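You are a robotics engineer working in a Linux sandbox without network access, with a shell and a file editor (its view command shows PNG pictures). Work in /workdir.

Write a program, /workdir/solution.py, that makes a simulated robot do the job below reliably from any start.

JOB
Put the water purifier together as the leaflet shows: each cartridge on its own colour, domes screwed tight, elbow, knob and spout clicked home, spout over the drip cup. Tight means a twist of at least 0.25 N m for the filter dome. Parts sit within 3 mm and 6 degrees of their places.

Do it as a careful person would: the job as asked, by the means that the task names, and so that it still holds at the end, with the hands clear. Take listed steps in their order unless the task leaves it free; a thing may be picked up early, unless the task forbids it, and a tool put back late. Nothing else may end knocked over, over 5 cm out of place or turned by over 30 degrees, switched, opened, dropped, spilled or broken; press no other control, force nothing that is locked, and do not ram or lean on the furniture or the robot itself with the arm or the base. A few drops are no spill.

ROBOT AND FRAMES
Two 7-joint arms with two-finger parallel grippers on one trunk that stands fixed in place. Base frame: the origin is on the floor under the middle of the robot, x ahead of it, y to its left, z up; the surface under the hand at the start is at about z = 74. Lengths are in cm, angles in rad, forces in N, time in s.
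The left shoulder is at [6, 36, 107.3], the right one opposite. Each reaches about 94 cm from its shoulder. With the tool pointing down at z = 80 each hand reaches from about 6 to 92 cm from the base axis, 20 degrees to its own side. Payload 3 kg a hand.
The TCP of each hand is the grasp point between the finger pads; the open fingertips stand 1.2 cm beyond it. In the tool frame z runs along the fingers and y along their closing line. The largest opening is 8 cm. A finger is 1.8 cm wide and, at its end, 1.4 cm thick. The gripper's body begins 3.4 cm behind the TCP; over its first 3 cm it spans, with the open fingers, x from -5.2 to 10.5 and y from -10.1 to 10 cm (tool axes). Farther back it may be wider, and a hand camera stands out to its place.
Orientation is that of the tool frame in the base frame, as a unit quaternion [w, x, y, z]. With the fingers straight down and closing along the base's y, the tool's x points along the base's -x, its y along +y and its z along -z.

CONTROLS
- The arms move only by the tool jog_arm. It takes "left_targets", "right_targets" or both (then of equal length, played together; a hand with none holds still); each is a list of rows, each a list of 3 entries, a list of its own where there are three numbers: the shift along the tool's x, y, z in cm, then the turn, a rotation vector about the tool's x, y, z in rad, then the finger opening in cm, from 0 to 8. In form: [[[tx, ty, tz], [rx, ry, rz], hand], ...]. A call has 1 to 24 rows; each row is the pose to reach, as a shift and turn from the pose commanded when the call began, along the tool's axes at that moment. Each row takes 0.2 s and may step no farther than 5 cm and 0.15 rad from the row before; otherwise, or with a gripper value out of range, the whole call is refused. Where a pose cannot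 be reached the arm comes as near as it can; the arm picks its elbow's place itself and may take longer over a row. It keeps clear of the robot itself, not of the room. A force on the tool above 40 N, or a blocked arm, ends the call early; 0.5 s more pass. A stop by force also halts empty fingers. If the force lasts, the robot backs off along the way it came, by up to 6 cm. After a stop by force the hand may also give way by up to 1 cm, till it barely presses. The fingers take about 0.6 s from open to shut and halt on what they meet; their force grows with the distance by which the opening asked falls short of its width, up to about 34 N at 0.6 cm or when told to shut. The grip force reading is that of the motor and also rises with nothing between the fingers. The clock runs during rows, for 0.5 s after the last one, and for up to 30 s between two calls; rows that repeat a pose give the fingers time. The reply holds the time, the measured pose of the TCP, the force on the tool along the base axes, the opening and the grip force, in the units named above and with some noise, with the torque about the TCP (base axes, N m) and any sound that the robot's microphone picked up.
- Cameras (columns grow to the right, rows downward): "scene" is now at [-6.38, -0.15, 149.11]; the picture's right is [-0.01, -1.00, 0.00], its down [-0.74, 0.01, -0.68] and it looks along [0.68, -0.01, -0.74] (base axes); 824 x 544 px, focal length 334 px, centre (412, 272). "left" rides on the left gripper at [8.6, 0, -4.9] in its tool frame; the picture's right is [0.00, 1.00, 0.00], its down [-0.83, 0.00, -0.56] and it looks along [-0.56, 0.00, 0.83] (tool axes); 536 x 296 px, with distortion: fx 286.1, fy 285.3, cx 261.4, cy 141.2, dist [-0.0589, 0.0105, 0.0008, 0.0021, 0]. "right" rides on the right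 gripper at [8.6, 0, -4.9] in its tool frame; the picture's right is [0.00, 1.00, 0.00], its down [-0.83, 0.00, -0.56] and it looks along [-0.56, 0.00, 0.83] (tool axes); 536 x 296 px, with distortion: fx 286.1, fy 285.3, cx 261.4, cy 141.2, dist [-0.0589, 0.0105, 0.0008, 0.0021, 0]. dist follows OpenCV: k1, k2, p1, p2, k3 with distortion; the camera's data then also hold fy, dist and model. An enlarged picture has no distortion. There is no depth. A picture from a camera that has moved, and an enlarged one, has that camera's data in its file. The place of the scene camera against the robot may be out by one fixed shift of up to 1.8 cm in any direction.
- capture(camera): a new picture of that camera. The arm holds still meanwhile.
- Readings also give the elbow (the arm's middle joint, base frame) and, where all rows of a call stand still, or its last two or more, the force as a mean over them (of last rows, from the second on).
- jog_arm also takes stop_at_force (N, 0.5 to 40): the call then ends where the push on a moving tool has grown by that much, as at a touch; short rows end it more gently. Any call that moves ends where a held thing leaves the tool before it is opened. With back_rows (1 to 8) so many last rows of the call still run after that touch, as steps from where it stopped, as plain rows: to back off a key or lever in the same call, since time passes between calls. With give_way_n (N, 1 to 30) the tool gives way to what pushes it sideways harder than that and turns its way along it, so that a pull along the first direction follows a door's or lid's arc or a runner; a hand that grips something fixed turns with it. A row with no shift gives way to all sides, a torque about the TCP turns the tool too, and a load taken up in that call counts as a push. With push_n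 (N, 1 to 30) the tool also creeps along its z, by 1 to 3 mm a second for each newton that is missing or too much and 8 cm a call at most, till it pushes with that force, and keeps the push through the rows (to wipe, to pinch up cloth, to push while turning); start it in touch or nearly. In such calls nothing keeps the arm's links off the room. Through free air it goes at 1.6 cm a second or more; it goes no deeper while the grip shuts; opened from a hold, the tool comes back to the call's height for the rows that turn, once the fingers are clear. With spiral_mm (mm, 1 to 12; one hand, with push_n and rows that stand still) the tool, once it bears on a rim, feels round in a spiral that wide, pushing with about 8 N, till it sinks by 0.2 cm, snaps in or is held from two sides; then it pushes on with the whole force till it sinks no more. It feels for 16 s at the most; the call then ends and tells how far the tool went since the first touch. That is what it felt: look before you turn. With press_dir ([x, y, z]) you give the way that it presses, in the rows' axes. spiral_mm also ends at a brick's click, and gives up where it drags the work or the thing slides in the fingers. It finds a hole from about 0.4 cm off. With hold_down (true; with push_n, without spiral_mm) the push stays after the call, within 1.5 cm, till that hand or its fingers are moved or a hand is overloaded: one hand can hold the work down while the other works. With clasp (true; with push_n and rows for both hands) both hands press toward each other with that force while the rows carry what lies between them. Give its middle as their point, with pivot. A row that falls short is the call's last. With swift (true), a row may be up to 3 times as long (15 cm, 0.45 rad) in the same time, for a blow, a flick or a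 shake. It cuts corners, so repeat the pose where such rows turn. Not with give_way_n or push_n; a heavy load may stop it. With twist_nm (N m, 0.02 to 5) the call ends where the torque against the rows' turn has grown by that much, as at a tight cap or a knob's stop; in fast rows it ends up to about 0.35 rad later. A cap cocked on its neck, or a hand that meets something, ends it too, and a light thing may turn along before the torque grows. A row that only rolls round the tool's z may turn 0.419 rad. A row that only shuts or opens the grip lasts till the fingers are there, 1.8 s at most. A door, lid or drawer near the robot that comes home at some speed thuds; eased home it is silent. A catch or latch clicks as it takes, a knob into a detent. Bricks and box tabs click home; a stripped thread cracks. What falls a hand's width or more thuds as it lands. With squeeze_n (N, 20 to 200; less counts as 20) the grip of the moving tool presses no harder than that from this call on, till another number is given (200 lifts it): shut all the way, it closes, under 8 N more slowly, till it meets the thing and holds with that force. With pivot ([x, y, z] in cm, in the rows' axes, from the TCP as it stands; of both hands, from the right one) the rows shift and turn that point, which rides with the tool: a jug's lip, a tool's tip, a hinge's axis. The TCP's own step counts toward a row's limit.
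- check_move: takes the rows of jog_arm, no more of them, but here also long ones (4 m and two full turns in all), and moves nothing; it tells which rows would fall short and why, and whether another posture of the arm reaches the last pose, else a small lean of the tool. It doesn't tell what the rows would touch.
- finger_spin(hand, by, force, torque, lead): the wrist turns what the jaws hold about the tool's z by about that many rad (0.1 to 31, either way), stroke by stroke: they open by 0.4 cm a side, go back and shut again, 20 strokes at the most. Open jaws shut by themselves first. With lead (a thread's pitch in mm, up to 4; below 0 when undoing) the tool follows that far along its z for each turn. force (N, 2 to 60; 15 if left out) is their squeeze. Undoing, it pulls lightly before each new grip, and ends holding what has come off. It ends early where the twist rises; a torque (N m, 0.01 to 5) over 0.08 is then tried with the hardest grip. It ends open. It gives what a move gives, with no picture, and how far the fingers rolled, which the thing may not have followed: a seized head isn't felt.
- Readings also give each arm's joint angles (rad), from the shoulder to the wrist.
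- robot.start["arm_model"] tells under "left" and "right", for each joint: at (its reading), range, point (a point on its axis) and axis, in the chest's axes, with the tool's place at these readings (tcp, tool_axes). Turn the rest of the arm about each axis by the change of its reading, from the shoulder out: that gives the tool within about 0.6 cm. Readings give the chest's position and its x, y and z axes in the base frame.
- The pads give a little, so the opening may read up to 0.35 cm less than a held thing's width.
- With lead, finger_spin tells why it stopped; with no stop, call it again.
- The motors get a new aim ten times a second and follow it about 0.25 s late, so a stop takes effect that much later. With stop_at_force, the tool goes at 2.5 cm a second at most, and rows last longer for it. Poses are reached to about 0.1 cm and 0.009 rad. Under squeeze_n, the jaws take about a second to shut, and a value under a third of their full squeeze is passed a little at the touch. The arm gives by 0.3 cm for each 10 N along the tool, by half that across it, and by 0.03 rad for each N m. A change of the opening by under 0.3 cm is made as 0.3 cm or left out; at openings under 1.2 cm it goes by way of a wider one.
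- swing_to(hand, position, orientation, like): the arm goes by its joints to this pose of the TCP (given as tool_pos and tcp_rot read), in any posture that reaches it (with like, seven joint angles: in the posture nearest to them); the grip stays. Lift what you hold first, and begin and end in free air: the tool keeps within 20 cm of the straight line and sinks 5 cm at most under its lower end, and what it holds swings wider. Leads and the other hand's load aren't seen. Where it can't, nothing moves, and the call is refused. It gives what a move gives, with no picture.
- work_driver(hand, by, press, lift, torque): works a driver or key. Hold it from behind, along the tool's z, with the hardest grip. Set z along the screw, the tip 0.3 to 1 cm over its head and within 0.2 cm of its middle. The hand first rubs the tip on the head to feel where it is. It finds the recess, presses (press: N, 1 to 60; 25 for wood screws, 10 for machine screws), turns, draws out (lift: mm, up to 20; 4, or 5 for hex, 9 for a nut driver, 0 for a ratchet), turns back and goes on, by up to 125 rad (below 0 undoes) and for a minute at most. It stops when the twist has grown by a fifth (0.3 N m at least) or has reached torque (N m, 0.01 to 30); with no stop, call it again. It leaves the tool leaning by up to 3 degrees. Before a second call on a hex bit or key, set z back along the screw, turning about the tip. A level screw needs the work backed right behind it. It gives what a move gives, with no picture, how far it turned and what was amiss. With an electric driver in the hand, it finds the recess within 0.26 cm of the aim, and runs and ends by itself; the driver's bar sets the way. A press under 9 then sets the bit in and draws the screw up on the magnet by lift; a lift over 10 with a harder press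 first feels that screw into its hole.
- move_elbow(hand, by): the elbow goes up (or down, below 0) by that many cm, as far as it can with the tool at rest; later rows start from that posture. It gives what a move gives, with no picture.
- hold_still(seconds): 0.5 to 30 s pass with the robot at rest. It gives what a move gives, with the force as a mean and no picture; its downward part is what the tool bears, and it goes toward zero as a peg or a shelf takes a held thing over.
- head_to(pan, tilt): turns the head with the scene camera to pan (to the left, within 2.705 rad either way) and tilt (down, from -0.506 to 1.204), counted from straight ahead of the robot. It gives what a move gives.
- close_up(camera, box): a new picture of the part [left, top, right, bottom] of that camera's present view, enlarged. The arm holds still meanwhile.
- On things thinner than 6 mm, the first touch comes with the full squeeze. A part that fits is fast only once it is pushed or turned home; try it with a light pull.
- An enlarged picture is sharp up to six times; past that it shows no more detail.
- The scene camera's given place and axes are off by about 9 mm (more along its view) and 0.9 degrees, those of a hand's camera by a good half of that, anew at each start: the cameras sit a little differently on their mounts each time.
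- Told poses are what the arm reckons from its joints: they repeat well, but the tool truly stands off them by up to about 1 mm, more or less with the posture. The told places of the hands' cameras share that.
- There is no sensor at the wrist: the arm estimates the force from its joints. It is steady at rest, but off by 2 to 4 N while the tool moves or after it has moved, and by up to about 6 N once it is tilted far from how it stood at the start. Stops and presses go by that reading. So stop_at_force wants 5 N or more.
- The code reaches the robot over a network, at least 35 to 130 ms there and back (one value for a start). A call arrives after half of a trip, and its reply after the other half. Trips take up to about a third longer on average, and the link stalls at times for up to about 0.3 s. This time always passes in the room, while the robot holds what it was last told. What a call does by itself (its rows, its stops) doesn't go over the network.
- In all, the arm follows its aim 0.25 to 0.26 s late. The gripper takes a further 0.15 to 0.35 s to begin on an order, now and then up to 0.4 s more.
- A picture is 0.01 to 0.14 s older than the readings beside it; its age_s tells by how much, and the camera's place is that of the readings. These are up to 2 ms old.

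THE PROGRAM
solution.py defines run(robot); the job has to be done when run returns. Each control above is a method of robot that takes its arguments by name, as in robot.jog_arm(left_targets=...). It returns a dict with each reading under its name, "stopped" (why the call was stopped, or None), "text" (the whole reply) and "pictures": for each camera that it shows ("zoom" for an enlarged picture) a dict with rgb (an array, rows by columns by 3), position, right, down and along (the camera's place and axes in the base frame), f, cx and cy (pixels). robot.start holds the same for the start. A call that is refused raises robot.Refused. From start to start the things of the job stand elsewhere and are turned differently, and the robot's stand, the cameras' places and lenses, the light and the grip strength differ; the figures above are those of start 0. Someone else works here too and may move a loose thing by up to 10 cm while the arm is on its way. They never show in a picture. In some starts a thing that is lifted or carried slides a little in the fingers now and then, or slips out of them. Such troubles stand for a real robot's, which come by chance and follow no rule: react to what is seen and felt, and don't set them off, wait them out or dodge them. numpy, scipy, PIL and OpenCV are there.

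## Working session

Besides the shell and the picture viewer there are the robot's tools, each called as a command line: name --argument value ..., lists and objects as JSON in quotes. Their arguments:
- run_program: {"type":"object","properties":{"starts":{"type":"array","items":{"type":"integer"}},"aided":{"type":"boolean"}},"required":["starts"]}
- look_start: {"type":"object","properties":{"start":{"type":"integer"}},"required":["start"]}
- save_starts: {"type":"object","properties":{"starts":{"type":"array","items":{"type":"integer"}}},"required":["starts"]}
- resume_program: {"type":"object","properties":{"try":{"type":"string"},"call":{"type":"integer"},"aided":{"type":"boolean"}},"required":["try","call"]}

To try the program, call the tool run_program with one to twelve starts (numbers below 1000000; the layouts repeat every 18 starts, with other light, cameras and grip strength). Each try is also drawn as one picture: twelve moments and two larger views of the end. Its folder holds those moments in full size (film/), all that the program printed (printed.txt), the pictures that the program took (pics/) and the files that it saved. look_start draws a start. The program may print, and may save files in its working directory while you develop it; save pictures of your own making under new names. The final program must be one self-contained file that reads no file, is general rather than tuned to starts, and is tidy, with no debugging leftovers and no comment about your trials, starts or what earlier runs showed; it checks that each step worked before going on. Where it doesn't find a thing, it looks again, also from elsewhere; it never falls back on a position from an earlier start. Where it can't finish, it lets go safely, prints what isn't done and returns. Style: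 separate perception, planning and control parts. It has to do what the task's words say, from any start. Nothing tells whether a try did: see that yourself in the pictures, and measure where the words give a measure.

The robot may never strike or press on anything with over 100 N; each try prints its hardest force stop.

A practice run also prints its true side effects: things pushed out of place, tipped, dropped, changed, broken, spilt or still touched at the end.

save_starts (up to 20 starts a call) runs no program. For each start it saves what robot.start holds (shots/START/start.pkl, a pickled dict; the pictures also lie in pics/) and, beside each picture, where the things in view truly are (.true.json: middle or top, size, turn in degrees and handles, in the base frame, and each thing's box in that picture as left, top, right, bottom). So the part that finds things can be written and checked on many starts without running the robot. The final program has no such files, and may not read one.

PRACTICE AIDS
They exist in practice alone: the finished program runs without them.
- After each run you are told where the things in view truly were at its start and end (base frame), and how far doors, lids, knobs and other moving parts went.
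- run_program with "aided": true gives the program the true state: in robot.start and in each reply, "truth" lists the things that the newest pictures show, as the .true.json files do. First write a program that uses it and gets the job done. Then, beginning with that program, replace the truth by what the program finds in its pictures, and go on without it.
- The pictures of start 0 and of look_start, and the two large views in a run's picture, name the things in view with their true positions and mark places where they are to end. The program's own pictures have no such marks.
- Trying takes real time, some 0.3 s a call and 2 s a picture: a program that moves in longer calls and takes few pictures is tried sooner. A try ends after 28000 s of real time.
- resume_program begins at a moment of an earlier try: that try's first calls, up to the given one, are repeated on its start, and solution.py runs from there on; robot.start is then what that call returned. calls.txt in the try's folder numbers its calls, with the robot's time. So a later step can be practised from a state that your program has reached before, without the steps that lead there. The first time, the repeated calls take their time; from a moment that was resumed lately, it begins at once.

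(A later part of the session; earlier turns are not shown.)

```bash
cd /workdir && cat src/j_sight.py src/z_dev.py
```

```text
# ======================================================================================
# Perception: choosing where to look, and keeping the world up to date
# ======================================================================================

BASE_MARKS = np.array([frame[:3, 3] for frame in (*NECKS, ELBOW_SOCKET, SPOUT_SOCKET, KNOB_STEM, CUP_RIM)])
WORK_AREA = np.array([(x, y, z) for x in (-58, 45) for y in (-36, 32) for z in (0, 8)])      # round the base
ON_THE_TABLE = np.array([1, 1, 0.01, 3e-4, 3e-4, 0.1])       # how the base's pose may be off, for each cm of shift


class Sight:
    """Finds things with all three cameras."""

    def __init__(self, rig, world, planner):
        self.rig, self.world, self.planner = rig, world, planner

    # ---- Views ----

    def go_and_look(self, points, distance, hands=HANDS, earlier=(), then=None, thing=None, apart=0.6):
        """Takes a hand to where it sees the points well; returns that hand."""
        choices = []
        for hand in sorted(hands, key=lambda hand: hand != self.rig.busy_hand):
            if not choices or choices[0][0] > 2.5:
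                marks = points[spread_over(9, len(points))]
                cost, posture = self.planner.viewpoint(hand, marks, distance, earlier, then, thing, apart)
                choices.append((cost + 1.5 * (hand != self.rig.busy_hand), hand, posture))
        _, hand, posture = min(choices, key=lambda choice: choice[0])
        if posture is None:
            raise Setback("no place to look from")
        self.rig.travel(self.planner, hand, posture)
        return hand

    def focus(self, views, thing):
        """Lets everything but the thing hide what lies behind it in the views."""
        held = [solid for hand, load in self.rig.loads.items() if load
                for solid in carried(self.rig.tool(hand) @ load.frame, load.thing.kind.shape.solids)]
        return [view.cover(self.world.obstacles(thing, *self.planner.held_things()), held) for view in views]

    def close_views(self, thing, visit=None):
        """Views of a part from two sides, taken on the way to a visit if one is planned."""
        hands, then, views = [visit.hand] if visit else HANDS, visit and visit.posture, []
        for _ in range(2):
            try:
                hands = [self.go_and_look(thing.hull, 14 + 1.5 * thing.kind.shape.size, hands, views, then, thing)]
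            except Setback:
                if not views:
                    raise
                break
            views += self.focus([self.rig.hand_view(hands[0], thing.hull, 2.5)], thing)
        return views

    # ---- The base and the cameras ----

    def find_fixtures(self):
        """Finds the base, the leaflet and the table in a wide view."""
        world, view = self.world, self.rig.scene_view()
        if view.table_tone is None:
            view.learn_table_tone(flat_grid((40, -35), (85, 35), 1, TABLE_Z).reshape(-1, 3))
        world.things = [thing for thing in world.things if thing.kind is not LEAFLET]
        if not (world.the(BASE) or find_fixture(world, BASE, view)):
            raise Setback("the purifier's base is not in sight")
        find_fixture(world, LEAFLET, view)
        find_table(world, view)
        return view

    def measure_base(self, hand, doubt, calibrating=False):
        """Measures the base from several sides. While calibrating, that also tells how the hand's camera sits."""
        world, camera = self.world, self.rig.cameras[hand] if calibrating else None
        base, views, close_ups, seen = world.the(BASE), [], [], []
        spread = ON_THE_TABLE * (3.0 if doubt else 0.04)
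        for distance in (30, 22, 22, 24, 26, 28):
            view = self.rig.hand_view(self.go_and_look(apply(base.pose, BASE_MARKS), distance, [hand], views, apart=1.0))
            if view.table_tone is None:
                view.cover(claimed=world.solids()).learn_table_tone(world.table_points(0.7, 3))
            views += self.focus([view], base)
            match = best_fit(BASE.shape, self.guesses_round(base, max(doubt, 0.5)), [view], (0.3, 0.3, 0.3, 0.008, 0.008, 0.015), 3)
            log_match("calibrate", BASE, match, [view])  # DEV
            marks = apply(match.pose, BASE_MARKS)
            marks = marks[view.shows(marks)]
            if match.score < LIKELY or not len(marks):
                continue
            for mark in marks[np.argsort(view.project(marks)[0][:, 0])][np.unique([0, len(marks) // 2, len(marks) - 1])]:
                close_ups += self.focus([self.rig.hand_view(hand, mark[None], 4.5)], base)
                near = refine(BASE.shape, match.pose, close_ups[-1:], (0.1, 0.1, 0.1, 0.002, 0.002, 0.004), reaches=(0.12, 0.08))
                seen.append(sightings(BASE.shape, near, close_ups[-1], 0.06))
            prior, doubt = pose((*base.pose[:2, 3], TABLE_Z), turn(turn_vector(base.pose[:3, :3])[2] * EZ)), 1.0
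            world.move(base, adjust(BASE.shape, base.pose, seen, prior, spread, 1.0, camera))
            if len(close_ups) >= (11 if calibrating else 5):
                world.move(base, refine(BASE.shape, base.pose, close_ups, spread, prior, (0.12, 0.08, 0.06), camera))
                log_match("calibrated", BASE, judged(BASE.shape, base.pose, close_ups), close_ups)  # DEV
                if camera: say("mount", offset_of(camera.mount_error, np.eye(4), np.zeros(3)).round(3), "rms", [round(float(np.median(np.abs(misses(base.pose, s)))), 3) for s in seen])  # DEV
                world.doubt = 0.0
                return
        raise Setback(f"the {hand} camera does not show the base well")

    def hands_by_nearness(self, thing):
        return sorted(HANDS, key=lambda hand: norm(self.rig.arms[hand].shoulder - thing.centre))

    def guesses_round(self, thing, reach):
        """The thing's pose, shifted and turned on its support by up to about that much."""
        shifts = flat_grid((-reach, -reach), (reach, reach), 0.4).reshape(-1, 3)
        turns = np.outer(np.linspace(-1, 1, 2 * int(reach) + 1) * 0.025 * int(reach), EZ)
        return nudged(thing.pose, np.array([(*shift, *twist) for shift in shifts for twist in turns]), thing.centre)

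    def calibrate_scene(self, view):
        """Puts the scene camera right by the base, whose pose is known."""
        base = self.world.the(BASE)
        match = best_fit(BASE.shape, self.guesses_round(base, 6.0), [view], (0.4, 0.4, 0.5, 0.01, 0.01, 0.02), 2)
        adjust(BASE.shape, base.pose, [sightings(BASE.shape, match.pose, view, 0.1)], base.pose, np.zeros(6), 3, view.camera)
        refine(BASE.shape, base.pose, [view], np.zeros(6), camera=view.camera)
        log_match("scene", BASE, judged(BASE.shape, base.pose, [view]), [view])  # DEV

    def survey(self):
        """The first look round: fixtures, cameras and parts."""
        world = self.world
        world.things, world.doubt = [], FIRST_DOUBT
        with suppress(Setback):
            self.find_fixtures()
        self.rig.park(self.planner)
        world.things = []
        self.find_fixtures()
        mosaic = self.rig.mosaic(apply(world.the(BASE).pose, WORK_AREA))
        wide = self.rig.scene_view()
        for hand in self.hands_by_nearness(world.the(BASE)):
            self.measure_base(hand, 1.5 * world.doubt, calibrating=True)
        self.calibrate_scene(mosaic)
        world.things = [world.the(BASE)]
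        find_fixture(world, LEAFLET, wide)
        find_table(world, wide)
        for kind in (BOARD, BLOCK):
            find_fixture(world, kind, mosaic)
        self.read_paint(mosaic)
        find_parts(world, mosaic)
        fit_wall(world, mosaic)
        self.complete(mosaic)
        world.clutter = clutter_in(world, wide)

    def read_paint(self, view):
        """Reads which colour is painted round each neck."""
        base, tones = self.world.the(BASE), []
        circle = apply(spin(np.linspace(0, 2 * np.pi, 60)), np.array([np.mean(PAINT_RADII), 0, DECK - NECKS[0][2, 3]]))
        for neck in NECKS:
            values, seen = view.cover(base.solids).tones_at(apply(base.pose @ neck, circle))
            tones.append(np.median(values[seen] if seen.any() else values, 0))
        brightness, warmth, _ = np.transpose(tones)
        orange = int(warmth.argmax())
        black, white = sorted(set(range(3)) - {orange}, key=lambda index: brightness[index])
        self.world.paint = {black: "black", white: "white", orange: "orange"}

    # ---- Parts ----

    def verify(self):
        """Checks the doubtful parts from close by; tells whether all of them were there."""
        count = len(self.world.parts)
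        for part in self.world.parts:
            if part.score < SURE and not self.inspect(part):
                self.world.discard(part)
        return len(self.world.parts) == count

    def complete(self, view, fallen=False):
        """Enters the missing parts that the view shows, and looks from above for the rest."""
        world, base = self.world, self.world.the(BASE)
        spots = world.table_points(3.0, 1.0)
        spots = spots[(np.abs(apply(inverse(base.pose), spots) - WORK_AREA.mean(0)) < np.ptp(WORK_AREA, axis=0)).all(1)
                      & (norm(spots - base.centre) < 62)]
        unseen = np.where(view.cover(world.obstacles()).shows(spots + EZ / 2), 0.1, 1.0)
        unseen *= np.where(np.min([distances(solid, spots + 0.2 * EZ) for solid in world.solids()], 0) > 0, 1, 0.1)
        unseen *= ramp(norm(spots - base.centre), 75, 35)
        near = norm(spots[:, None] - spots) < 13
        for _ in range(14):
            for _ in range(3):
                find_parts(world, view, fallen)
                if self.verify():
                    break
            if not world.missing():
                return
            patch = near[(near @ unseen).argmax()]
            with suppress(Setback):
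                view = self.rig.hand_view(self.go_and_look(spots[patch], 32), spots[patch], 4)
                unseen[view.cover(world.obstacles()).shows(spots + EZ / 2)] *= 0.05
            unseen[patch] *= 0.2

    def review(self):
        """Checks from afar where everything is, and finds again what has moved."""
        world = self.world
        self.rig.park(self.planner)
        mosaic = self.rig.mosaic(apply(world.the(BASE).pose, WORK_AREA))
        for kind in (BASE, BOARD, BLOCK):
            fixture = world.the(kind)
            if fixture is None or fixture.score < SURE or self.contradicts(mosaic, fixture):
                find_fixture(world, kind, mosaic)
                if kind is BASE:
                    self.measure_base(self.hands_by_nearness(fixture)[0], 1.0)
                    fixture.score = 1.0
        for part in world.parts:
            if self.contradicts(mosaic, part, 0.25 if part.home else 0.4):
                part.score = 0.0
            if part.home and part.score < SURE:
                self.check_seat(part)
        world.mirages = []
        self.complete(mosaic, fallen=True)

    def inspect(self, thing, visit=None):
        """Measures a part's pose in two close views; tells whether it was there."""
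        views = self.close_views(thing, visit)
        match = local_fit(self.world, thing, views)
        log_match("inspect", thing.kind, match, views)  # DEV
        if not borne_out(thing.kind, match, views):
            return False
        thing.pose, thing.score = match.pose, 1.0
        self.world.clutter = [box for box in self.world.clutter if distances(box, thing.centre) > 1.0]
        return True

    def refresh(self, thing, visit):
        """Measures a part on the way to a visit, and any other that seems to have moved."""
        thing.score = 0.0
        self.inspect(thing, visit)
        self.watch(self.rig.busy_hand)
        for part in self.world.parts:
            if part.score < SURE and (part is thing or not self.inspect(part)):
                raise Setback(f"the {part.kind.name} is not where it was")

    def watch(self, hand):
        """Takes a wide look, and comes to doubt the loose parts that it should show and does not."""
        view, held = self.rig.hand_view(hand), self.planner.held_things()
        for part in self.world.parts:
            if not part.home and part not in held and norm(part.centre - view.eye) < 50:
                match = judged(part.kind.shape, part.pose, self.focus([view], part), 0.25)
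                if match.share > 0.6 and match.score < .25: say('watch', DEVLOG['n'], part.kind.name, '%.2f' % match.score)  # DEV
                if match.share > 0.6 and match.score < 0.4 * LIKELY:
                    part.score = 0.0

    # ---- Checks ----

    def match_in(self, views, thing, spread=0.15):
        """How a thing's pose fits the views, once it has been put right a little."""
        shape, sway = thing.kind.shape, spread / thing.kind.shape.size
        match = judged(shape, refine(shape, thing.pose, self.focus(views, thing), np.repeat([spread, sway], 3)), views)
        log_match("glance", thing.kind, match, views, thing.pose)  # DEV
        return match

    def contradicts(self, view, thing, tolerance=0.4):
        """Whether the view shows the thing's place, and the thing is not there."""
        shape, match = thing.kind.shape, self.match_in([view], thing)
        absent = match.score < 0.7 * LIKELY and snugness(shape, match.pose, [view]) < 0.5
        return match.share > 0.3 and (absent or norm(apply(match.pose, shape.centre) - thing.centre) > tolerance)

    def confirm(self, hand, thing):
        """Makes sure that a thing is still where it was measured."""
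        if self.contradicts(self.rig.hand_view(hand, thing.hull), thing):
            thing.score = 0.0
            raise Setback(f"the {thing.kind.name} has moved")

    def check_seat(self, part):
        """Measures a fitted part against the base from two sides; if it is off its place, it counts as loose again."""
        base, shape, views = self.world.the(BASE), part.kind.shape, self.close_views(part)
        self.measure_seat(self.rig.busy_hand, base, np.array([*part.centre[:2], TABLE_Z + DECK]))
        match = seated_fit(shape, part.pose, self.focus(views, part))
        offset = misplacement(shape, match.pose, part.pose)
        log_match("check", part.kind, match, views, part.pose)  # DEV
        astray = norm(offset[:3]) > 0.3 or norm(offset[3:]) > np.radians(6)
        if match.share > 0.4 and (astray or snugness(shape, match.pose, views) < 0.4):
            part.home, part.pose, part.score = None, match.pose, 0.0
        else:
            part.score = 1.0

    def measure_load(self, hand):
        """Measures how the part sits in the fingers."""
        load, tool = self.rig.loads[hand], self.rig.tool(hand)
        shape = load.thing.kind.shape
        view = self.rig.hand_view(hand, apply(tool @ load.frame, shape.hull))
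        view.told = inverse(tool) @ view.told
        match = held_fit(shape, load.frame, view)
        log_match("in hand", load.thing.kind, match, [view], load.frame)  # DEV
        if snugness(shape, match.pose, [view]) > 0.4:
            self.rig.loads[hand] = load._replace(frame=match.pose)

    def measure_seat(self, hand, seat, around):
        """Measures a seat's pose round a point, as the hand sees it past its load."""
        shape, spread = seat.kind.shape, (0.1, 0.1, 0.002, 0, 0, 0.002)
        views = self.focus([self.rig.hand_view(hand, around + flat_grid((-3, -3), (3, 3), 3).reshape(-1, 3), 3)], seat)
        fits = [refine(shape, seat.pose, views, spread)]
        if snugness(shape, fits[0], views) < 0.7:
            fits += [refine(shape, pose(shift) @ seat.pose, views, spread) for shift in 0.35 * np.array([EX, EY, -EX, -EY])]
        frame = max(fits, key=lambda frame: snugness(shape, frame, views) + 0.08 * (frame is fits[0]))
        log_match("seat", seat.kind, judged(shape, frame, views), views, seat.pose)  # DEV
        if snugness(shape, frame, views) > 0.6:
            self.world.move(seat, frame)
# development logging (not part of the final program)
import pickle, time, os, json
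DEVLOG = dict(t0=time.time(), pics=[], matches=[], truth=[], calls=0, quiet=False, file=None, n=0)
def say(*a):
    if DEVLOG['file'] is None: DEVLOG['file'] = open('log.txt' if os.path.basename(os.path.dirname(os.getcwd())) == 'runs' else '/tmp/devlog.txt', 'w')
    print('%4.0f' % (time.time() - DEVLOG['t0']), *a, file=DEVLOG['file'], flush=True)
def in_run(): return os.path.basename(os.path.dirname(os.getcwd())) == 'runs'
def log_call(name, a, r):
    h = a.get('hand') or ('left' if 'left_targets' in a else 'right')
    extra = ' '.join(l for l in r['text'].split('head pan, tilt')[-1].split('\n')[1:] if 'picture' not in l)[:260]
    opts = {k: v for k, v in a.items() if 'targets' not in k and k not in ('hand', 'position', 'orientation', 'like')}
    say('   ', name[:5], h[0], len(a.get(h + '_targets', [])) or '', opts or '', r[h + '_tool_pos'], 'F', r[h + '_ft_force'], 'w', r[h + '_width'], extra)
    if r.get('truth'): DEVLOG['truth'] = r['truth']
def log_picture(p, cam, rig):
    if not in_run(): return
    DEVLOG['n'] += 1; os.makedirs('v', exist_ok=True)
    d = {k: v for k, v in p.items() if k != 'rgb'}
    d.update(jpg=cv2.imencode('.jpg', np.asarray(p['rgb']), [cv2.IMWRITE_JPEG_QUALITY, 96])[1], cam=cam, tool={h: rig.tool(h) for h in HANDS}, q={h: rig.posture(h) for h in HANDS}, width={h: rig.width(h) for h in HANDS},
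             mount=rig.cameras[cam].mount_error, tone=rig.cameras[cam].table_tone, world=dump_world(DEVLOG['world']) if 'world' in DEVLOG else None)
    pickle.dump(d, open('v/%03d.pkl' % DEVLOG['n'], 'wb'))
def dump_world(W):
    return dict(things=[(t.kind.name, t.pose) for t in W.things], homes=[t.home and [s is t.home for s in DEVLOG['job'].tactics.steps].index(True) for t in W.things], table=W.table, bounds=W.table_bounds, walls=[tuple(s) for s in W.walls], clutter=[tuple(s) for s in W.clutter])
def log_match(tag, kind, m, views, ref=None):
    c = apply(m.pose, kind.shape.centre); tilt = np.degrees(np.arccos(np.clip(m.pose[2, 2], -1, 1)))
    e = sum(evidence(kind.shape, m.pose[None], v, .1) for v in views); e = ''.join(str(min(9, int(10 * x))) for x in e[0, 0] / (e[1, 0] + 1e-9))
    s = '' if ref is None else 'moved %s' % np.round(offset_of(m.pose, ref, kind.shape.centre) * [1, 1, 1, 57, 57, 57], 2).tolist()
    say('%s #%d %s %.2f sh%.2f sn%.2f e%s %s tilt %.0f' % (tag, DEVLOG['n'], kind.name, m.score, m.share, snugness(kind.shape, m.pose, views), e, np.round(c, 2).tolist(), tilt), s)
    if not in_run() or (tag == 'find' and m.score < .28): return
    for i, v in enumerate(views[-2:]):
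        uv = v.project(apply(m.pose, kind.shape.hull))[0]; c = (np.clip(uv.min(0), 0, [v.width, v.height]) + np.clip(uv.max(0), 0, [v.width, v.height])) / 2
        r = max(20, .65 * np.max(np.clip(uv.max(0), 0, [v.width, v.height]) - np.clip(uv.min(0), 0, [v.width, v.height]))); k = 150 / r
        im = cv2.warpAffine(v.rgb, np.array([[k, 0, 150 - k * c[0]], [0, k, 150 - k * c[1]]]), (300, 300))
        ed = kind.shape.outline(apply(inverse(m.pose), v.eye)); P = apply(m.pose, ed[:, :3]); uv, d = v.project(P)
        for u, ok in zip(uv, v.shows(P)):
            if np.abs(u).max() < 9000: cv2.circle(im, tuple(np.round(((u - c) * k + 150) * 4).astype(int)), 3, (0, 255, 0) if ok else (255, 0, 255), -1, cv2.LINE_AA, 2)
        cv2.putText(im, '%s %d %.2f' % (tag, DEVLOG['n'] - len(views[-2:]) + 1 + i, m.score), (3, 292), 0, .55, (255, 255, 0), 1)
        DEVLOG['calls'] += 1; os.makedirs('m', exist_ok=True); cv2.imwrite('m/%04d_%s_%03d_%s.jpg' % (DEVLOG['calls'], tag.replace(' ', ''), DEVLOG['n'], kind.name.split()[-1]), im[..., ::-1])
def restore(rig, world, run):
    "skips the survey: world and camera calibration from an earlier run of the same start"
    import glob
    kinds = {k.name: k for k in KIT + [BASE, BOARD, BLOCK, LEAFLET]}; folder = glob.glob('/workdir/runs/%s*' % run)[0]
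    d = pickle.load(open(folder + '/world.pkl', 'rb')); world.doubt = 0
    world.things = [Thing(kinds[k], T) for k, T in d['things']]; world.table = d['table']; world.table_bounds = d['bounds']
    world.walls = [Solid(*s) for s in d['walls']]; world.clutter = [Solid(*s) for s in d['clutter']]; world.paint = {0: 'white', 1: 'black', 2: 'orange'}
    for t, h in zip(world.things, d['homes']): t.home = h
    if 'cams' in d:
        for c, (m, t) in d['cams'].items(): rig.cameras[c].mount_error, rig.cameras[c].table_tone = m, t
        return
    for f in sorted(glob.glob(folder + '/v/*.pkl')):
        p = pickle.load(open(f, 'rb')); rig.cameras[p['cam']].mount_error, rig.cameras[p['cam']].table_tone = p['mount'], p['tone']
def snapshot(job, name):
    d = dump_world(job.world); d['cams'] = {c: (k.mount_error, k.table_tone) for c, k in job.rig.cameras.items()}
    pickle.dump(d, open(name, 'wb'))
def log_plan(step, cost, thing, visit, berth, goal, skill):
    say('PLAN', step.kind.name, '|', thing.kind.name, '%.1f' % cost, visit.hand, 'grip', ([g is visit.grip for g in thing.kind.grips] + [True]).index(True), 'lean %.0f' % np.degrees(np.arccos(np.clip(-visit.tool[2, 2], -1, 1))),
        skill, 'goal' if berth is goal else (berth.rest[:3, 3].round(1).tolist(), berth.seat and berth.seat.kind.name), 'clock', DEVLOG['job'].rig.readings['clock'])
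def log_setback(e):
    import traceback; say('SETBACK', e if isinstance(e, Setback) else traceback.format_exc())
def log_end(job):
    snapshot(job, 'end.pkl')
    import resource; r = resource.getrusage(resource.RUSAGE_SELF); print('%.0f s, cpu %.0f, %d MB' % (time.time() - DEVLOG['t0'], r.ru_utime, r.ru_maxrss / 1024), 'pics', DEVLOG['n'])
def revive(robot, run, n):
    "a Job with the world as it was at picture n of a run (for resume_program)"
    import glob
    folder = glob.glob('/workdir/runs/%s*' % run)[0]; S = pickle.load(open('/workdir/shots/0/start.pkl', 'rb'))
    for k in ('arm_model', 'pictures'):
        if not robot.start.get(k) or k == 'pictures': robot.start[k] = S[k]
    job = Job(robot); restore(job.rig, job.world, run); job.tactics = Tactics(job.world, job.planner)
    d = pickle.load(open(folder + '/v/%03d.pkl' % n, 'rb'))['world']; kinds = {k.name: k for k in KIT + [BASE, BOARD, BLOCK, LEAFLET]}
    job.world.things = [Thing(kinds[k], T) for k, T in d['things']]
    for t, h in zip(job.world.things, d['homes']): t.home = None if h is None else job.tactics.steps[h]
    return job
```

```bash
cd /workdir && cat src/i_rig.py src/h_tactics.py
```

```text
# ======================================================================================
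# Control: the robot's moves, grips and pictures
# ======================================================================================

# Lengths of a row in cm.
BRISK, CAREFUL, CREEPING = 4.0, 1.3, 0.1
TOUCH = 8.0                # N at which a guarded move ends
GIVE = 0.05                # cm by which the arm may give for each N
PICTURE_SIZES = {"scene": np.array([824, 544]), "left": np.array([536, 296]), "right": np.array([536, 296])}


class Rig:
    """The robot, with what it last reported."""

    def __init__(self, robot):
        self.robot, self.readings = robot, robot.start
        chest = pose(self.readings["chest position"], np.transpose(self.readings["chest axes"]))
        self.arms = {hand: Arm(self.readings["arm_model"][hand], chest, inward) for hand, inward in zip(HANDS, (-EY, EY))}
        self.cameras = {"scene": Camera(1.2, 0.02), "left": Camera(), "right": Camera()}
        self.openings, self.loads = dict.fromkeys(HANDS, 8.0), dict.fromkeys(HANDS)
        self.aims = {hand: self.tool(hand) for hand in HANDS}      # the poses commanded, as far as they are known
        self.busy_hand, self.heard = None, ""

    # ---- Readings ----

    def posture(self, hand):
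        return np.array(self.readings[f"{hand}_joint angles"], float)

    def tool(self, hand):
        return pose(self.readings[f"{hand}_tool_pos"],
                    Rotation.from_quat(np.roll(self.readings[f"{hand}_tcp_rot"], -1)).as_matrix())

    def width(self, hand):
        return self.readings[f"{hand}_width"]

    def twist(self, hand):
        """The torque with which a right-hand thread under the tool resists being tightened."""
        return self.readings[f"{hand}_moment"][2]

    def roll_from(self, hand, tool):
        return turn_vector((inverse(tool) @ self.tool(hand))[:3, :3])[2]

    def holds(self, hand, grip):
        """Whether the fingers stand as far apart as they do on the part."""
        return max(grip.width - 0.75, 0.15) < self.width(hand) < grip.width + 0.5

    # ---- Moves ----

    def call(self, name, **arguments):
        """Calls a control; tells whether it ran to its end."""
        try:
            self.readings = getattr(self.robot, name)(**arguments)
        except self.robot.Refused as refusal:
            raise Setback(f"{name} was refused: {refusal}") from None
        self.heard += self.readings["text"]
        if "hand" in arguments:
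            self.aims[arguments["hand"]] = self.tool(arguments["hand"])
        log_call(name, arguments, self.readings)  # DEV
        return not self.readings["stopped"]

    def jog(self, hand, tools, **options):
        """Leads the tool through the poses, a row each; tells whether it got to the last."""
        for start in range(0, len(tools), 22):
            some = tools[start:start + 22]
            rows = [[step[:3, 3].round(5).tolist(), turn_vector(step[:3, :3]).round(5).tolist(), float(self.openings[hand])]
                    for step in inverse(self.aims[hand]) @ some]
            arrived = self.call("jog_arm", **{f"{hand}_targets": rows}, **options)
            near, pressing = self.miss(hand, some[-1]) < 0.2, "stop_at_force" in options
            self.aims[hand] = blend(some[-1], self.tool(hand), [0.4 * near if arrived and (near or pressing) else 1])[0]
            if not arrived:
                return False
        return True

    def lead(self, hand, way, stride, **options):
        """Leads the tool on straight lines through the poses of a way; tells whether nothing stopped it."""
        return self.jog(hand, paced(np.array([self.aims[hand], *way]), stride, min(0.125, 0.04 + stride / 25)), **options)

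    def miss(self, hand, tool):
        errors = pose_errors(tool, self.tool(hand))
        return max(100 * norm(errors[:3]), 10 * norm(errors[3:]))

    def move(self, hand, way, stride):
        """Leads the tool along a way on which it should meet nothing."""
        if not self.lead(hand, way, stride) or self.miss(hand, way[-1]) > 0.8:
            raise Setback(f"the {hand} hand did not get where it should ({self.readings['stopped']})")
        self.check_load(hand)

    def trim(self, hand, tool):
        """Brings the tool exactly to a pose nearby."""
        for near in (0.06, 0.1):
            if self.miss(hand, tool) > near:
                self.move(hand, [tool], 0.6)

    def height_over(self, hand, tool):
        return self.tool(hand)[2, 3] - tool[2, 3]

    def feel(self, hand, tool, force=TOUCH, stride=0.2):
        """Lowers the tool to a pose unless it meets so much force; returns how high above that pose it ends."""
        self.lead(hand, [tool], stride, stop_at_force=force)
        return self.height_over(hand, tool)

    def press(self, hand, tool, force):
        """Pushes down toward a pose with that force, and eases off again."""
        self.feel(hand, raised(tool, -force * GIVE), force, CREEPING)
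        slack = self.height_over(hand, self.aims[hand])
        if slack > 0.1:
            self.lead(hand, [raised(self.aims[hand], slack)], 0.4)

    def rub(self, hand, tool, force, **options):
        """Leads the tool to a pose while it bears down with that force."""
        self.lead(hand, [tool], 0.4, push_n=force, press_dir=(-self.aims[hand][2, :3]).tolist(), **options)

    def roll(self, hand, angle, lead=0.0, **options):
        """Rolls the tool about its z, going along it by the lead for each radian; tells whether nothing stopped it."""
        angles = np.linspace(0, angle, int(abs(angle) / (0.2 if lead else 0.38)) + 2)[1:]
        return self.jog(hand, self.aims[hand] @ pose(np.outer(lead * angles, EZ)) @ spin(angles), **options)

    def swing(self, hand, route):
        """Goes along the postures by the joints, in legs short enough to keep to them."""
        longest, last = 4 if self.loads[hand] else 9, 0
        leg = longest
        while last < len(route) - 1:
            ahead = min(last + leg, len(route) - 1)
            tool = self.arms[hand].tool(route[ahead])
            try:
                arrived = self.call("swing_to", hand=hand, position=tool[:3, 3].tolist(), like=route[ahead].tolist(),
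                                    orientation=np.roll(Rotation.from_matrix(tool[:3, :3]).as_quat(), 1).tolist())
            except Setback:
                if leg == 1:
                    raise
                leg //= 2
                continue
            if not arrived:
                raise Setback(f"a swing was stopped: {self.readings['stopped']}")
            self.check_load(hand)
            last, leg = ahead, longest

    def travel(self, planner, hand, goal, will_do=None):
        """Takes the hand through the air to a posture, or to another with the same pose of the tool that will do."""
        if hand != self.busy_hand:
            resting, self.busy_hand = self.busy_hand, hand
            if resting:
                self.fly(planner, resting, PARKED)
        self.fly(planner, hand, goal, will_do)

    def fly(self, planner, hand, goal, will_do=None):
        if np.abs(self.posture(hand) - goal).max() < 0.02:
            return
        tools = planner.glide(hand, planner.route(hand, goal))
        if tools is not None:
            if not self.jog(hand, tools):
                raise Setback(f"the {hand} hand was stopped on its way: {self.readings['stopped']}")
            self.check_load(hand)
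            there = self.miss(hand, tools[-1]) < 1.0
            if there and (will_do(self.posture(hand)) if will_do else np.abs(self.posture(hand) - goal).max() < 0.45):
                return
        self.swing(hand, planner.route(hand, goal))

    def park(self, planner):
        for hand in HANDS:
            self.fly(planner, hand, PARKED)
        self.busy_hand = None

    # ---- Fingers ----

    def set_fingers(self, hand, opening, **options):
        self.openings[hand] = opening
        self.jog(hand, np.array([self.aims[hand]] * 2), **options)

    def check_load(self, hand):
        load = self.loads[hand]
        if load and not self.openings[hand] and not self.holds(hand, load.grip):
            raise Setback(f"the {load.thing.kind.name} slipped out of the fingers")

    # ---- Pictures ----

    def body_in_view_of(self, camera):
        return [solid for hand in HANDS for solid in (finger_solids(self.tool(hand), self.width(hand)) if hand == camera
                                                      else self.arms[hand].body(self.posture(hand), self.width(hand)))]

    def enlarged(self, camera, middle, size):
        """A picture of a part of the camera's view, kept inside its frame."""
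        whole = PICTURE_SIZES[camera]
        size = whole * np.clip(np.max(size / whole), 1 / 6, 1)
        corner = np.clip(middle - size / 2, 0, whole - size)
        return self.robot.close_up(camera=camera, box=[int(edge) for edge in (*corner, *(corner + size))])["pictures"]["zoom"]

    def hand_view(self, hand, points=None, border=1.5):
        """What the hand's camera shows of the points and a border round them, or of everything."""
        middle, size = PICTURE_SIZES[hand] / 2, PICTURE_SIZES[hand]
        if points is not None:
            lens = self.robot.start["pictures"][hand]
            local = apply(inverse(self.tool(hand) @ CAMERA_MOUNT), points)
            scales = lens["f"] / np.maximum(local[:, 2:], 3.0)
            pixels = np.clip(local[:, :2] * scales + (lens["cx"], lens["cy"]), 0, size)
            low, high = (pixels - border * scales).min(0), (pixels + border * scales).max(0)
            middle, size = (low + high) / 2, high - low
        picture = self.enlarged(hand, middle, size)
        log_picture(picture, hand, self)  # DEV
        return View(picture, self.cameras[hand], self.body_in_view_of(hand))

    def scene_view(self):
        return View(self.robot.capture(camera="scene")["pictures"]["scene"], self.cameras["scene"],
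                    self.body_in_view_of("scene"))

    def mosaic(self, points):
        """The scene camera's view of the points, joined from enlarged pictures."""
        whole = self.robot.capture(camera="scene")["pictures"]["scene"]
        pixels = np.clip(View(whole, self.cameras["scene"]).project(points)[0], 0, PICTURE_SIZES["scene"])
        low, high, size = pixels.min(0), pixels.max(0), PICTURE_SIZES["scene"] / 4
        columns, rows = (np.linspace(low[i] + size[i] / 2, high[i] - size[i] / 2,
                                     max(int(np.ceil((high[i] - low[i] - 10) / (size[i] - 10))), 1)) for i in (0, 1))
        tiles = [self.enlarged("scene", np.array([column, row]), size) for row in rows for column in columns]
        picture = stitched(whole, tiles)
        log_picture(picture, "scene", self)  # DEV
        return View(picture, self.cameras["scene"], self.body_in_view_of("scene"))
# ======================================================================================
# Planning: the leaflet's steps, and which part to move next
# ======================================================================================

# A step: the part's pose on the base when it is let go, how far it sinks after that, how deep it
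# reaches into its seat, the skill that takes it home, and the step whose part is its seat, if the base is not.
Step = namedtuple("Step", "kind place sink depth fasten seat", defaults=[None])


def leaflet_steps(paint):
    cup = Step(CUP, CUP_RIM, 0, 0.5, "settle")
    return [*(Step(RING, neck, neck[2, 3] - DECK, 0.6, "settle") for neck in NECKS),
            *(Step(CARTRIDGES[paint[index]], neck, 0, 1.6, "push") for index, neck in enumerate(NECKS)),
            *(Step(STOPPER, raised(neck, CARTRIDGE_HEIGHT), 0, 1.0, "push") for neck in NECKS),
            *(Step(DOME, neck, DOME_SINK, CARTRIDGE_HEIGHT + 1.7, "screw") for neck in NECKS),
            Step(KNOB, KNOB_STEM, 0, 1.1, "click"),
            Step(ELBOW, ELBOW_SOCKET @ spin(np.pi), 0, 1.2, "click"),
            cup, Step(GRID, raised(CUP_RIM, CUP_HEIGHT - GRID_STEP), 0, GRID_STEP, "settle", cup),
            Step(SPOUT, SPOUT_SOCKET @ spin(np.pi), 0, 1.2, "click")]


def best_of(moves):
    return min(filter(None, moves), key=lambda move: move.cost, default=None)


def dearer(move, extra):
    return move and move._replace(cost=move.cost + extra)


class Tactics:
    """Keeps to the order of the steps, and makes room where the parts lie too close for the hand."""

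    def __init__(self, world, planner):
        self.world, self.planner, self.steps = world, planner, leaflet_steps(world.paint)
        self.safe = {}             # where parts lie that can wait there for their turn
        self.stuck = {}            # during which step there was no way to put a part aside

    def part_of(self, step):
        return next((part for part in self.world.parts if part.home is step), None)

    def open_steps(self):
        return [step for step in self.steps if not self.part_of(step)]

    def loose(self, *kinds):
        return [part for part in self.world.all_of(*kinds or KIT) if not part.home]

    def astray(self, part):
        """Whether a loose part lies on the base."""
        return distances(self.world.the(BASE).solids[0], np.array([*part.centre[:2], TABLE_Z + 1])) < 0

    def lodged(self, part, place):
        """Whether a loose part stands at a place in its seat, or only a little above it."""
        offset = misplacement(part.kind.shape, part.pose, place)
        return norm(offset[:2]) < 0.4 and offset[2] < 0.6 and norm(offset[3:]) < 0.09

    def fixed(self):
        return [thing for thing in self.world.things if thing.home or thing.kind not in KIT]

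    def goal_of(self, step):
        base = self.world.the(BASE)
        release = base.pose @ step.place
        return Berth(release, raised(release, -step.sink), self.part_of(step.seat) if step.seat else base, step.depth)

    def outlook(self, part, reserved=()):
        """A planner for the time when the part's turn comes at the latest; it keeps off the reserved places."""
        steps = self.open_steps()
        turn = max(index for index, step in enumerate(steps) if step.kind is part.kind)
        fitted = [Thing(step.kind, self.goal_of(step).rest) for step in steps[:turn]]
        margins = [solid._replace(radius=solid.radius + 0.5) for thing in fitted for solid in thing.solids]
        return self.planner.among(self.fixed() + fitted + [part], [*margins, *reserved])

    def clearing(self, part, options, pinned=(), reserved=(), stuck=()):
        """The best of a planner's options for the part, or else a move that takes a loose part out of their way."""
        kept, blockers = self.fixed() + [part, *pinned, *stuck], []
        if move := best_of(options(self.planner, part)):
            return move
        wanted = best_of(options(self.planner.among(kept), part))
        if not wanted or len(pinned) > 1:
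            return None
        others = [other for other in self.loose() if other not in kept and norm(other.centre - part.centre) < 35]
        for other in sorted(others, key=lambda other: (bool(self.planner.picks(other)), -norm(other.centre - part.centre))):
            move = best_of(options(self.planner.among(kept + [other]), part))
            (kept if move else blockers).append(other)
            wanted = move or wanted
        move = best_of(self.aside(other, (*pinned, part), [*reserved, *self.planner.footprint(wanted)]) for other in blockers)
        if blockers and not move:
            return self.clearing(part, options, pinned, reserved, (*stuck, *blockers))
        return dearer(move, 8 * len(blockers))

    def room_for(self, part, pinned=(), reserved=()):
        """A move that helps a hand to get at the part: another part goes aside, or this one is drawn out."""
        if self.planner.picks(part):
            return None
        move = self.clearing(part, Planner.lifts, pinned, reserved)
        if move and move.cost < 30:
            return move
        return best_of([move, dearer(self.clearing(part, Planner.strokes, pinned, reserved), 20)])

    def aside(self, part, pinned=(), reserved=()):
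        """A move toward putting the part where it can wait for its turn."""
        later = self.outlook(part, reserved)
        for step in reversed(self.open_steps()):
            if step.kind is part.kind and (move := self.planner.transfer(part, self.goal_of(step), later)):
                return move
        return self.room_for(part, pinned, reserved)

    def endangered(self, part):
        """Whether the growing purifier will keep the hand from the part."""
        if norm(self.safe.get(part, np.inf) - part.centre) < 0.5:
            return False
        if self.astray(part):
            return True
        later = self.outlook(part)
        if later.picks(part) or (not self.planner.among(self.fixed() + [part]).picks(part) and later.strokes(part)):
            self.safe[part] = part.centre
            return False
        return True

    def next_move(self, step, goal):
        """The next move toward the step's goal; None if there is none."""
        if step.kind is RING and (move := self.clearing(self.world.the(BASE), Planner.hauls)):
            return move
        for part in self.loose():
            if part.kind is not step.kind and self.stuck.get(part) is not step and self.endangered(part):
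                if move := self.aside(part):
                    return move
                self.stuck[part] = step
        for astray in (True, False):
            parts = [part for part in self.loose(step.kind) if self.astray(part) == astray]
            if move := best_of(self.planner.transfer(part, goal) for part in parts) or best_of(map(self.room_for, parts)):
                return move
        return None
```

```bash
cd /workdir && grep -n "screwed\|SETBACK\|PLAN.*dome" runs/037_start89/log.txt | cut -c1-160; grep -h "screwed" runs/03[5-7]*/log.txt | awk '{print $3,$5,$6}' | tr '\n' ';'
```

```text
342:1157 SETBACK the stopper is not where it was
406:1329 PLAN filter dome | filter dome 13.6 right grip 32 lean 1 carry ([65.1, 2.2, 76.8], None) clock 625.6
429:1433 PLAN filter dome | filter dome 6.3 right grip 6 lean 46 carry ([59.1, 2.4, 74.0], None) clock 680.5
451:1532 PLAN filter dome | filter dome 1.0 right grip 0 lean 0 carry goal clock 731.5
531:1961 screwed 0.91 of 0.91 True
544:2016 PLAN filter dome | filter dome 13.0 right grip 11 lean 15 carry ([73.7, -52.6, 76.8], None) clock 881.1
565:2112 PLAN filter dome | filter dome 6.5 right grip 8 lean 30 carry ([69.5, -48.0, 74.0], None) clock 928.2
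587:2197 PLAN filter dome | filter dome 0.8 right grip 0 lean 0 carry goal clock 973.2
658:2532 screwed 0.55 of 0.87 True
698:2832 SETBACK the filter dome is not home
729:2875 PLAN filter dome | filter dome 0.7 right grip 0 lean 0 carry goal clock 1164.3
788:3283 screwed 0.92 of 0.92 True
800:3320 PLAN filter dome | filter dome 13.6 right grip 12 lean 15 carry ([65.1, 2.2, 76.8], None) clock 1274.0
822:3409 PLAN filter dome | filter dome 6.1 right grip 6 lean 46 carry ([59.1, 2.4, 74.0], None) clock 1317.6
831:3432 SETBACK the right hand did not get where it should (stopped in row 4 (right hand): the held thing left the tool; the commanded pose is now the measured
865:3505 PLAN filter dome | filter dome 6.6 left grip 7 lean 31 carry ([59.1, 2.4, 74.0], None) clock 1372.3
891:3592 PLAN filter dome | filter dome 0.9 right grip 0 lean 0 carry goal clock 1420.8
951:3913 screwed 0.67 of 0.92 True
990:4212 SETBACK the filter dome is not home
1022:4254 PLAN filter dome | filter dome 0.7 right grip 0 lean 0 carry goal clock 1605.3
1070:4618 screwed 0.92 of 0.92 True
1093:4678 SETBACK the right hand was stopped on its way: stopped in row 5 (right hand): the held thing left the tool; the commanded pose is now the measured one
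1162:4874 SETBACK the right hand did not get where it should (stopped in row 10 (right hand): the held thing left the tool; the commanded pose is now the measur
0.92 0.90 True;0.91 0.88 True;0.91 0.85 True;0.92 0.92 True;0.92 0.91 True;0.91 0.89 True;0.91 0.92 True;0.91 0.92 True;0.91 0.92 True;0.91 0.86 True;0.94 0.88 True;0.91 0.89 True;0.91 0.92 True;0.91 0.88 True;0.93 0.91 True;0.91 0.85 True;0.91 0.88 True;0.92 0.80 True;0.91 0.90 True;0.90 0.89 True;0.93 0.90 True;1.06 0.84 True;0.91 0.84 True;0.91 0.88 True;0.94 0.92 True;0.93 0.92 True;0.93 0.91 True;0.93 0.92 True;0.91 0.90 True;0.91 0.82 True;0.91 0.92 True;0.91 0.92 True;0.93 0.92 True;0.91 0.92 True;0.90 0.91 True;0.91 0.92 True;0.91 0.91 True;0.92 0.92 True;0.91 0.90 True;0.91 0.91 True;0.55 0.87 True;0.92 0.92 True;0.67 0.92 True;0.92 0.92 True;0.91 0.89 True;0.91 0.92 True;0.92 0.84 True;
```

```bash
cd /workdir && sed -n '604,700p' runs/037_start89/log.txt | cut -c1-200
```

```text
2259     jog_a r 4 {'stop_at_force': 8.0} [73.17, -21.16, 90.7] F [2.2, -0.5, -0.9] w 5.16 
2260 in hand #232 filter dome 0.18 sh0.90 sn0.68 e2564248 [-0.08, -0.07, 4.9] tilt 180 moved [-0.02, 0.02, -0.0, -0.09, -0.02, 0.0]
2261 seat #233 purifier base 0.27 sh0.24 sn0.92 e9999069 [68.77, -20.89, 77.1] tilt 0 moved [-0.02, 0.02, 0.0, 0.0, 0.0, 0.0]
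2264     jog_a r 1  [73.17, -21.17, 90.67] F [2.1, -0.5, -0.9] w 5.16 
2270     jog_a r 6 {'stop_at_force': 8.0} [73.18, -21.16, 89.64] F [1.4, -0.3, -2.7] w 5.16 
2270 left -0.06 [-0.    0.02]
2279     jog_a r 4 {'stop_at_force': 8.0} [73.21, -21.15, 89.27] F [-0.4, -0.9, 1.9] w 5.16 
2288     jog_a r 2  [73.2, -21.15, 89.27] F [0.8, -0.5, -1.6] w 6.68 
2289     jog_a r 4  [73.18, -21.1, 89.01] F [0.7, 0.2, -1.0] w 6.68 
2290     jog_a r 1  [73.29, -21.18, 89.24] F [0.7, 0.3, -1.8] w 6.68 
2297     jog_a r 2 {'squeeze_n': 20} [73.3, -21.16, 89.26] F [0.6, 0.6, -1.8] w 5.28 
2315     jog_a r 16 {'twist_nm': 0.4} [73.2, -21.19, 89.2] F [-0.3, -0.2, -1.9] w 5.28 stopped in row 10 (right hand): the torque grew by the amount asked; the commanded pose is now the measured one
2323     jog_a r 2 {'squeeze_n': 200} [73.19, -21.19, 89.2] F [0.6, 0.1, -2.2] w 5.28 
2328     jog_a r 1  [73.19, -21.19, 89.2] F [1.1, 0.1, -2.0] w 5.28 
2328 twist 0.32 34.5
2333     jog_a r 1  [73.19, -21.19, 89.2] F [0.6, -0.2, -1.9] w 5.28 
2333 twist 0.36 34.5
2337     jog_a r 1  [73.19, -21.19, 89.2] F [0.8, 0.1, -2.4] w 5.28 
2337 twist 0.36 33.8
2342     jog_a r 1  [73.19, -21.19, 89.2] F [0.6, -0.5, -2.0] w 5.28 
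2342 twist 0.42 33.6
2347     jog_a r 1  [73.19, -21.19, 89.2] F [0.7, -0.4, -2.1] w 5.28 
2347 twist 0.44 33.5
2352     jog_a r 1  [73.19, -21.19, 89.2] F [0.5, -0.4, -1.7] w 5.28 
2352 twist 0.48 33.6
2357     jog_a r 2  [73.19, -21.19, 89.2] F [0.7, -0.4, -1.7] w 6.68 
2359     jog_a r 5  [73.17, -21.13, 89.24] F [-0.3, 0.7, -1.2] w 6.68 
2361     jog_a r 1  [73.26, -21.18, 89.15] F [-0.4, 0.4, -1.5] w 6.68 
2367     jog_a r 2 {'squeeze_n': 20} [73.27, -21.15, 89.16] F [0.8, 2.5, -1.3] w 5.2 
2394     jog_a r 16 {'twist_nm': 0.4} [73.2, -21.11, 89.0] F [-3.1, 1.6, -1.2] w 5.2 
2398     jog_a r 2  [73.24, -21.24, 89.02] F [-0.8, -0.8, -0.8] w 6.72 
2401     jog_a r 8  [73.24, -21.2, 89.04] F [0.5, 1.2, -1.3] w 6.72 
2402     jog_a r 1  [73.26, -21.2, 89.02] F [0.7, 0.4, -1.2] w 6.72 
2409     jog_a r 2 {'squeeze_n': 20} [73.29, -21.15, 89.0] F [0.3, -0.6, -1.5] w 5.28 
2442     jog_a r 16 {'twist_nm': 0.4} [73.17, -21.13, 88.84] F [-2.4, -0.5, -1.1] w 5.28 
2446     jog_a r 2  [73.26, -21.14, 88.87] F [0.9, 0.3, -1.2] w 6.64 
2450     jog_a r 8  [73.22, -21.09, 88.89] F [-0.1, 2.9, -1.4] w 6.64 
2451     jog_a r 1  [73.25, -21.12, 88.91] F [0.3, 2.5, -1.3] w 6.64 
2456     jog_a r 2 {'squeeze_n': 20} [73.24, -21.14, 88.92] F [0.1, 2.3, -1.5] w 5.28 
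2477     jog_a r 16 {'twist_nm': 0.4} [73.21, -21.14, 88.77] F [-2.5, 1.5, -0.8] w 5.28 
2481     jog_a r 2  [73.3, -21.2, 88.74] F [0.5, 1.8, -0.9] w 6.72 
2484     jog_a r 8  [73.25, -21.23, 88.76] F [1.0, 0.4, -2.7] w 6.72 
2485     jog_a r 1  [73.26, -21.15, 88.73] F [1.5, 0.3, -2.8] w 6.72 
2491     jog_a r 2 {'squeeze_n': 20} [73.26, -21.16, 88.73] F [1.3, 0.3, -2.8] w 5.24 
2504     jog_a r 16 {'twist_nm': 0.4} [73.24, -21.18, 88.69] F [-0.3, -1.3, -2.4] w 5.24 stopped in row 6 (right hand): the torque grew by the amount asked; the commanded pose is now the measured one
2513     jog_a r 2 {'squeeze_n': 200} [73.23, -21.19, 88.69] F [0.6, -0.5, -2.5] w 5.24 
2518     jog_a r 1  [73.23, -21.19, 88.68] F [0.5, -0.5, -2.8] w 5.24 
2518 twist 0.37 34.0
2523     jog_a r 1  [73.23, -21.19, 88.68] F [0.6, -0.6, -2.4] w 5.24 
2523 twist 0.48 34.1
2528     jog_a r 1  [73.23, -21.19, 88.68] F [0.8, -0.6, -2.4] w 5.24 
2528 twist 0.48 33.4
2532     jog_a r 1  [73.23, -21.19, 88.68] F [1.1, -1.1, -2.6] w 5.24 
2532 twist 0.54 33.9
2532 screwed 0.55 of 0.87 True
2536     jog_a r 2  [73.23, -21.18, 88.68] F [1.1, -0.6, -2.6] w 6.72 
2538     jog_a r 6  [73.19, -21.19, 88.7] F [0.0, 0.9, -1.4] w 6.72 
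2540     jog_a r 1  [73.31, -21.15, 88.69] F [-0.4, 0.8, -1.4] w 6.72 
2554     jog_a r 2 {'squeeze_n': 200} [73.27, -21.18, 88.65] F [0.6, 1.4, -2.9] w 5.28 
2578     jog_a r 16 {'twist_nm': 5.0} [73.18, -21.11, 88.78] F [-5.3, -0.1, -5.6] w 5.28 
2591     jog_a r 2  [73.15, -21.14, 88.67] F [0.3, -0.1, -1.2] w 6.68 
2594     jog_a r 8  [73.27, -21.08, 88.86] F [0.4, 0.5, -1.4] w 6.68 
2595     jog_a r 1  [73.28, -21.1, 88.88] F [0.5, 0.2, -1.5] w 6.68 
2604     jog_a r 2 {'squeeze_n': 200} [73.27, -21.17, 88.88] F [0.4, 0.2, -1.3] w 5.2 
2630     jog_a r 16 {'twist_nm': 5.0} [73.21, -21.14, 89.04] F [-3.8, -0.9, -0.9] w 5.2 
2638     jog_a r 2  [73.21, -21.14, 89.05] F [0.5, -0.6, -0.5] w 6.68 
2641     jog_a r 8  [73.24, -21.17, 89.07] F [0.3, 1.2, -0.8] w 6.68 
2641     jog_a r 1  [73.26, -21.17, 89.06] F [0.4, 0.8, 0.4] w 6.68 
2649     jog_a r 2 {'squeeze_n': 200} [73.29, -21.15, 89.03] F [0.5, 0.8, 0.4] w 5.28 
2673     jog_a r 16 {'twist_nm': 5.0} [73.18, -21.13, 89.2] F [-2.7, 0.1, -1.4] w 5.28 
2677     jog_a r 2  [73.3, -21.13, 89.18] F [1.1, 0.7, -1.7] w 6.68 
2680     jog_a r 8  [73.31, -21.2, 89.13] F [1.3, 0.0, -0.3] w 6.68 
2681     jog_a r 1  [73.3, -21.16, 89.13] F [1.1, -0.8, -0.1] w 6.68 
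2691     jog_a r 2 {'squeeze_n': 200} [73.23, -21.15, 89.13] F [1.0, 0.3, -0.3] w 5.28 
2715     jog_a r 16 {'twist_nm': 5.0} [73.26, -21.16, 89.26] F [0.3, 0.9, -0.1] w 5.28 
2720     jog_a r 2  [73.26, -21.15, 89.26] F [0.5, 0.7, -0.3] w 6.72 
2723     jog_a r 8  [73.29, -21.11, 89.28] F [-1.3, 1.3, -2.0] w 6.72 
2724     jog_a r 1  [73.29, -21.11, 89.3] F [-0.9, 1.4, -2.4] w 6.72 
2733     jog_a r 2 {'squeeze_n': 200} [73.22, -21.15, 89.33] F [-0.4, 1.1, -3.0] w 5.24 
2756     jog_a r 16 {'twist_nm': 5.0} [73.21, -21.16, 89.44] F [-0.4, 1.2, -0.3] w 5.24 
2761     jog_a r 2  [73.22, -21.17, 89.43] F [-0.7, 1.2, 0.0] w 6.72 
2764     jog_a r 8  [73.19, -21.1, 89.43] F [0.7, 1.7, -0.7] w 6.72 
2765     jog_a r 1  [73.2, -21.14, 89.45] F [0.8, 1.0, -0.6] w 6.72 
2772     jog_a r 2 {'squeeze_n': 200} [73.2, -21.14, 89.44] F [0.9, 0.9, -0.5] w 5.24 
2793     jog_a r 16 {'twist_nm': 5.0} [73.23, -21.17, 89.56] F [0.6, 1.8, -1.5] w 5.24 
2798     jog_a r 2  [73.26, -21.17, 89.59] F [0.5, 1.8, -0.9] w 6.72 
2800     jog_a r 8  [73.28, -21.19, 89.63] F [1.5, 1.0, -1.8] w 6.72 
2801     jog_a r 1  [73.19, -21.16, 89.62] F [1.9, 1.0, -1.5] w 6.72 
2806     jog_a r 2 {'squeeze_n': 200} [73.17, -21.17, 89.59] F [2.0, 1.2, -1.6] w 5.36 
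2825     jog_a r 16 {'twist_nm': 5.0} [73.19, -21.18, 89.69] F [-0.3, 0.9, -2.2] w 5.36 
2825 home False left -0.01
2829     jog_a r 2  [73.19, -21.19, 89.69] F [-0.2, 0.9, -1.4] w 7.36 
2830     jog_a r 3  [73.19, -21.11, 91.25] F [-0.5, 0.3, -1.7] w 7.36 
2832     jog_a r 2  [73.17, -21.22, 94.43] F [1.0, 0.2, -2.4] w 7.36 
2832 SETBACK the filter dome is not home
2833     jog_a r 1  [73.17, -21.2, 94.45] F [1.1, 0.4, -2.3] w 7.36 
2834     jog_a r 1  [73.17, -21.2, 94.44] F [1.1, 0.5, -2.3] w 7.36 
```

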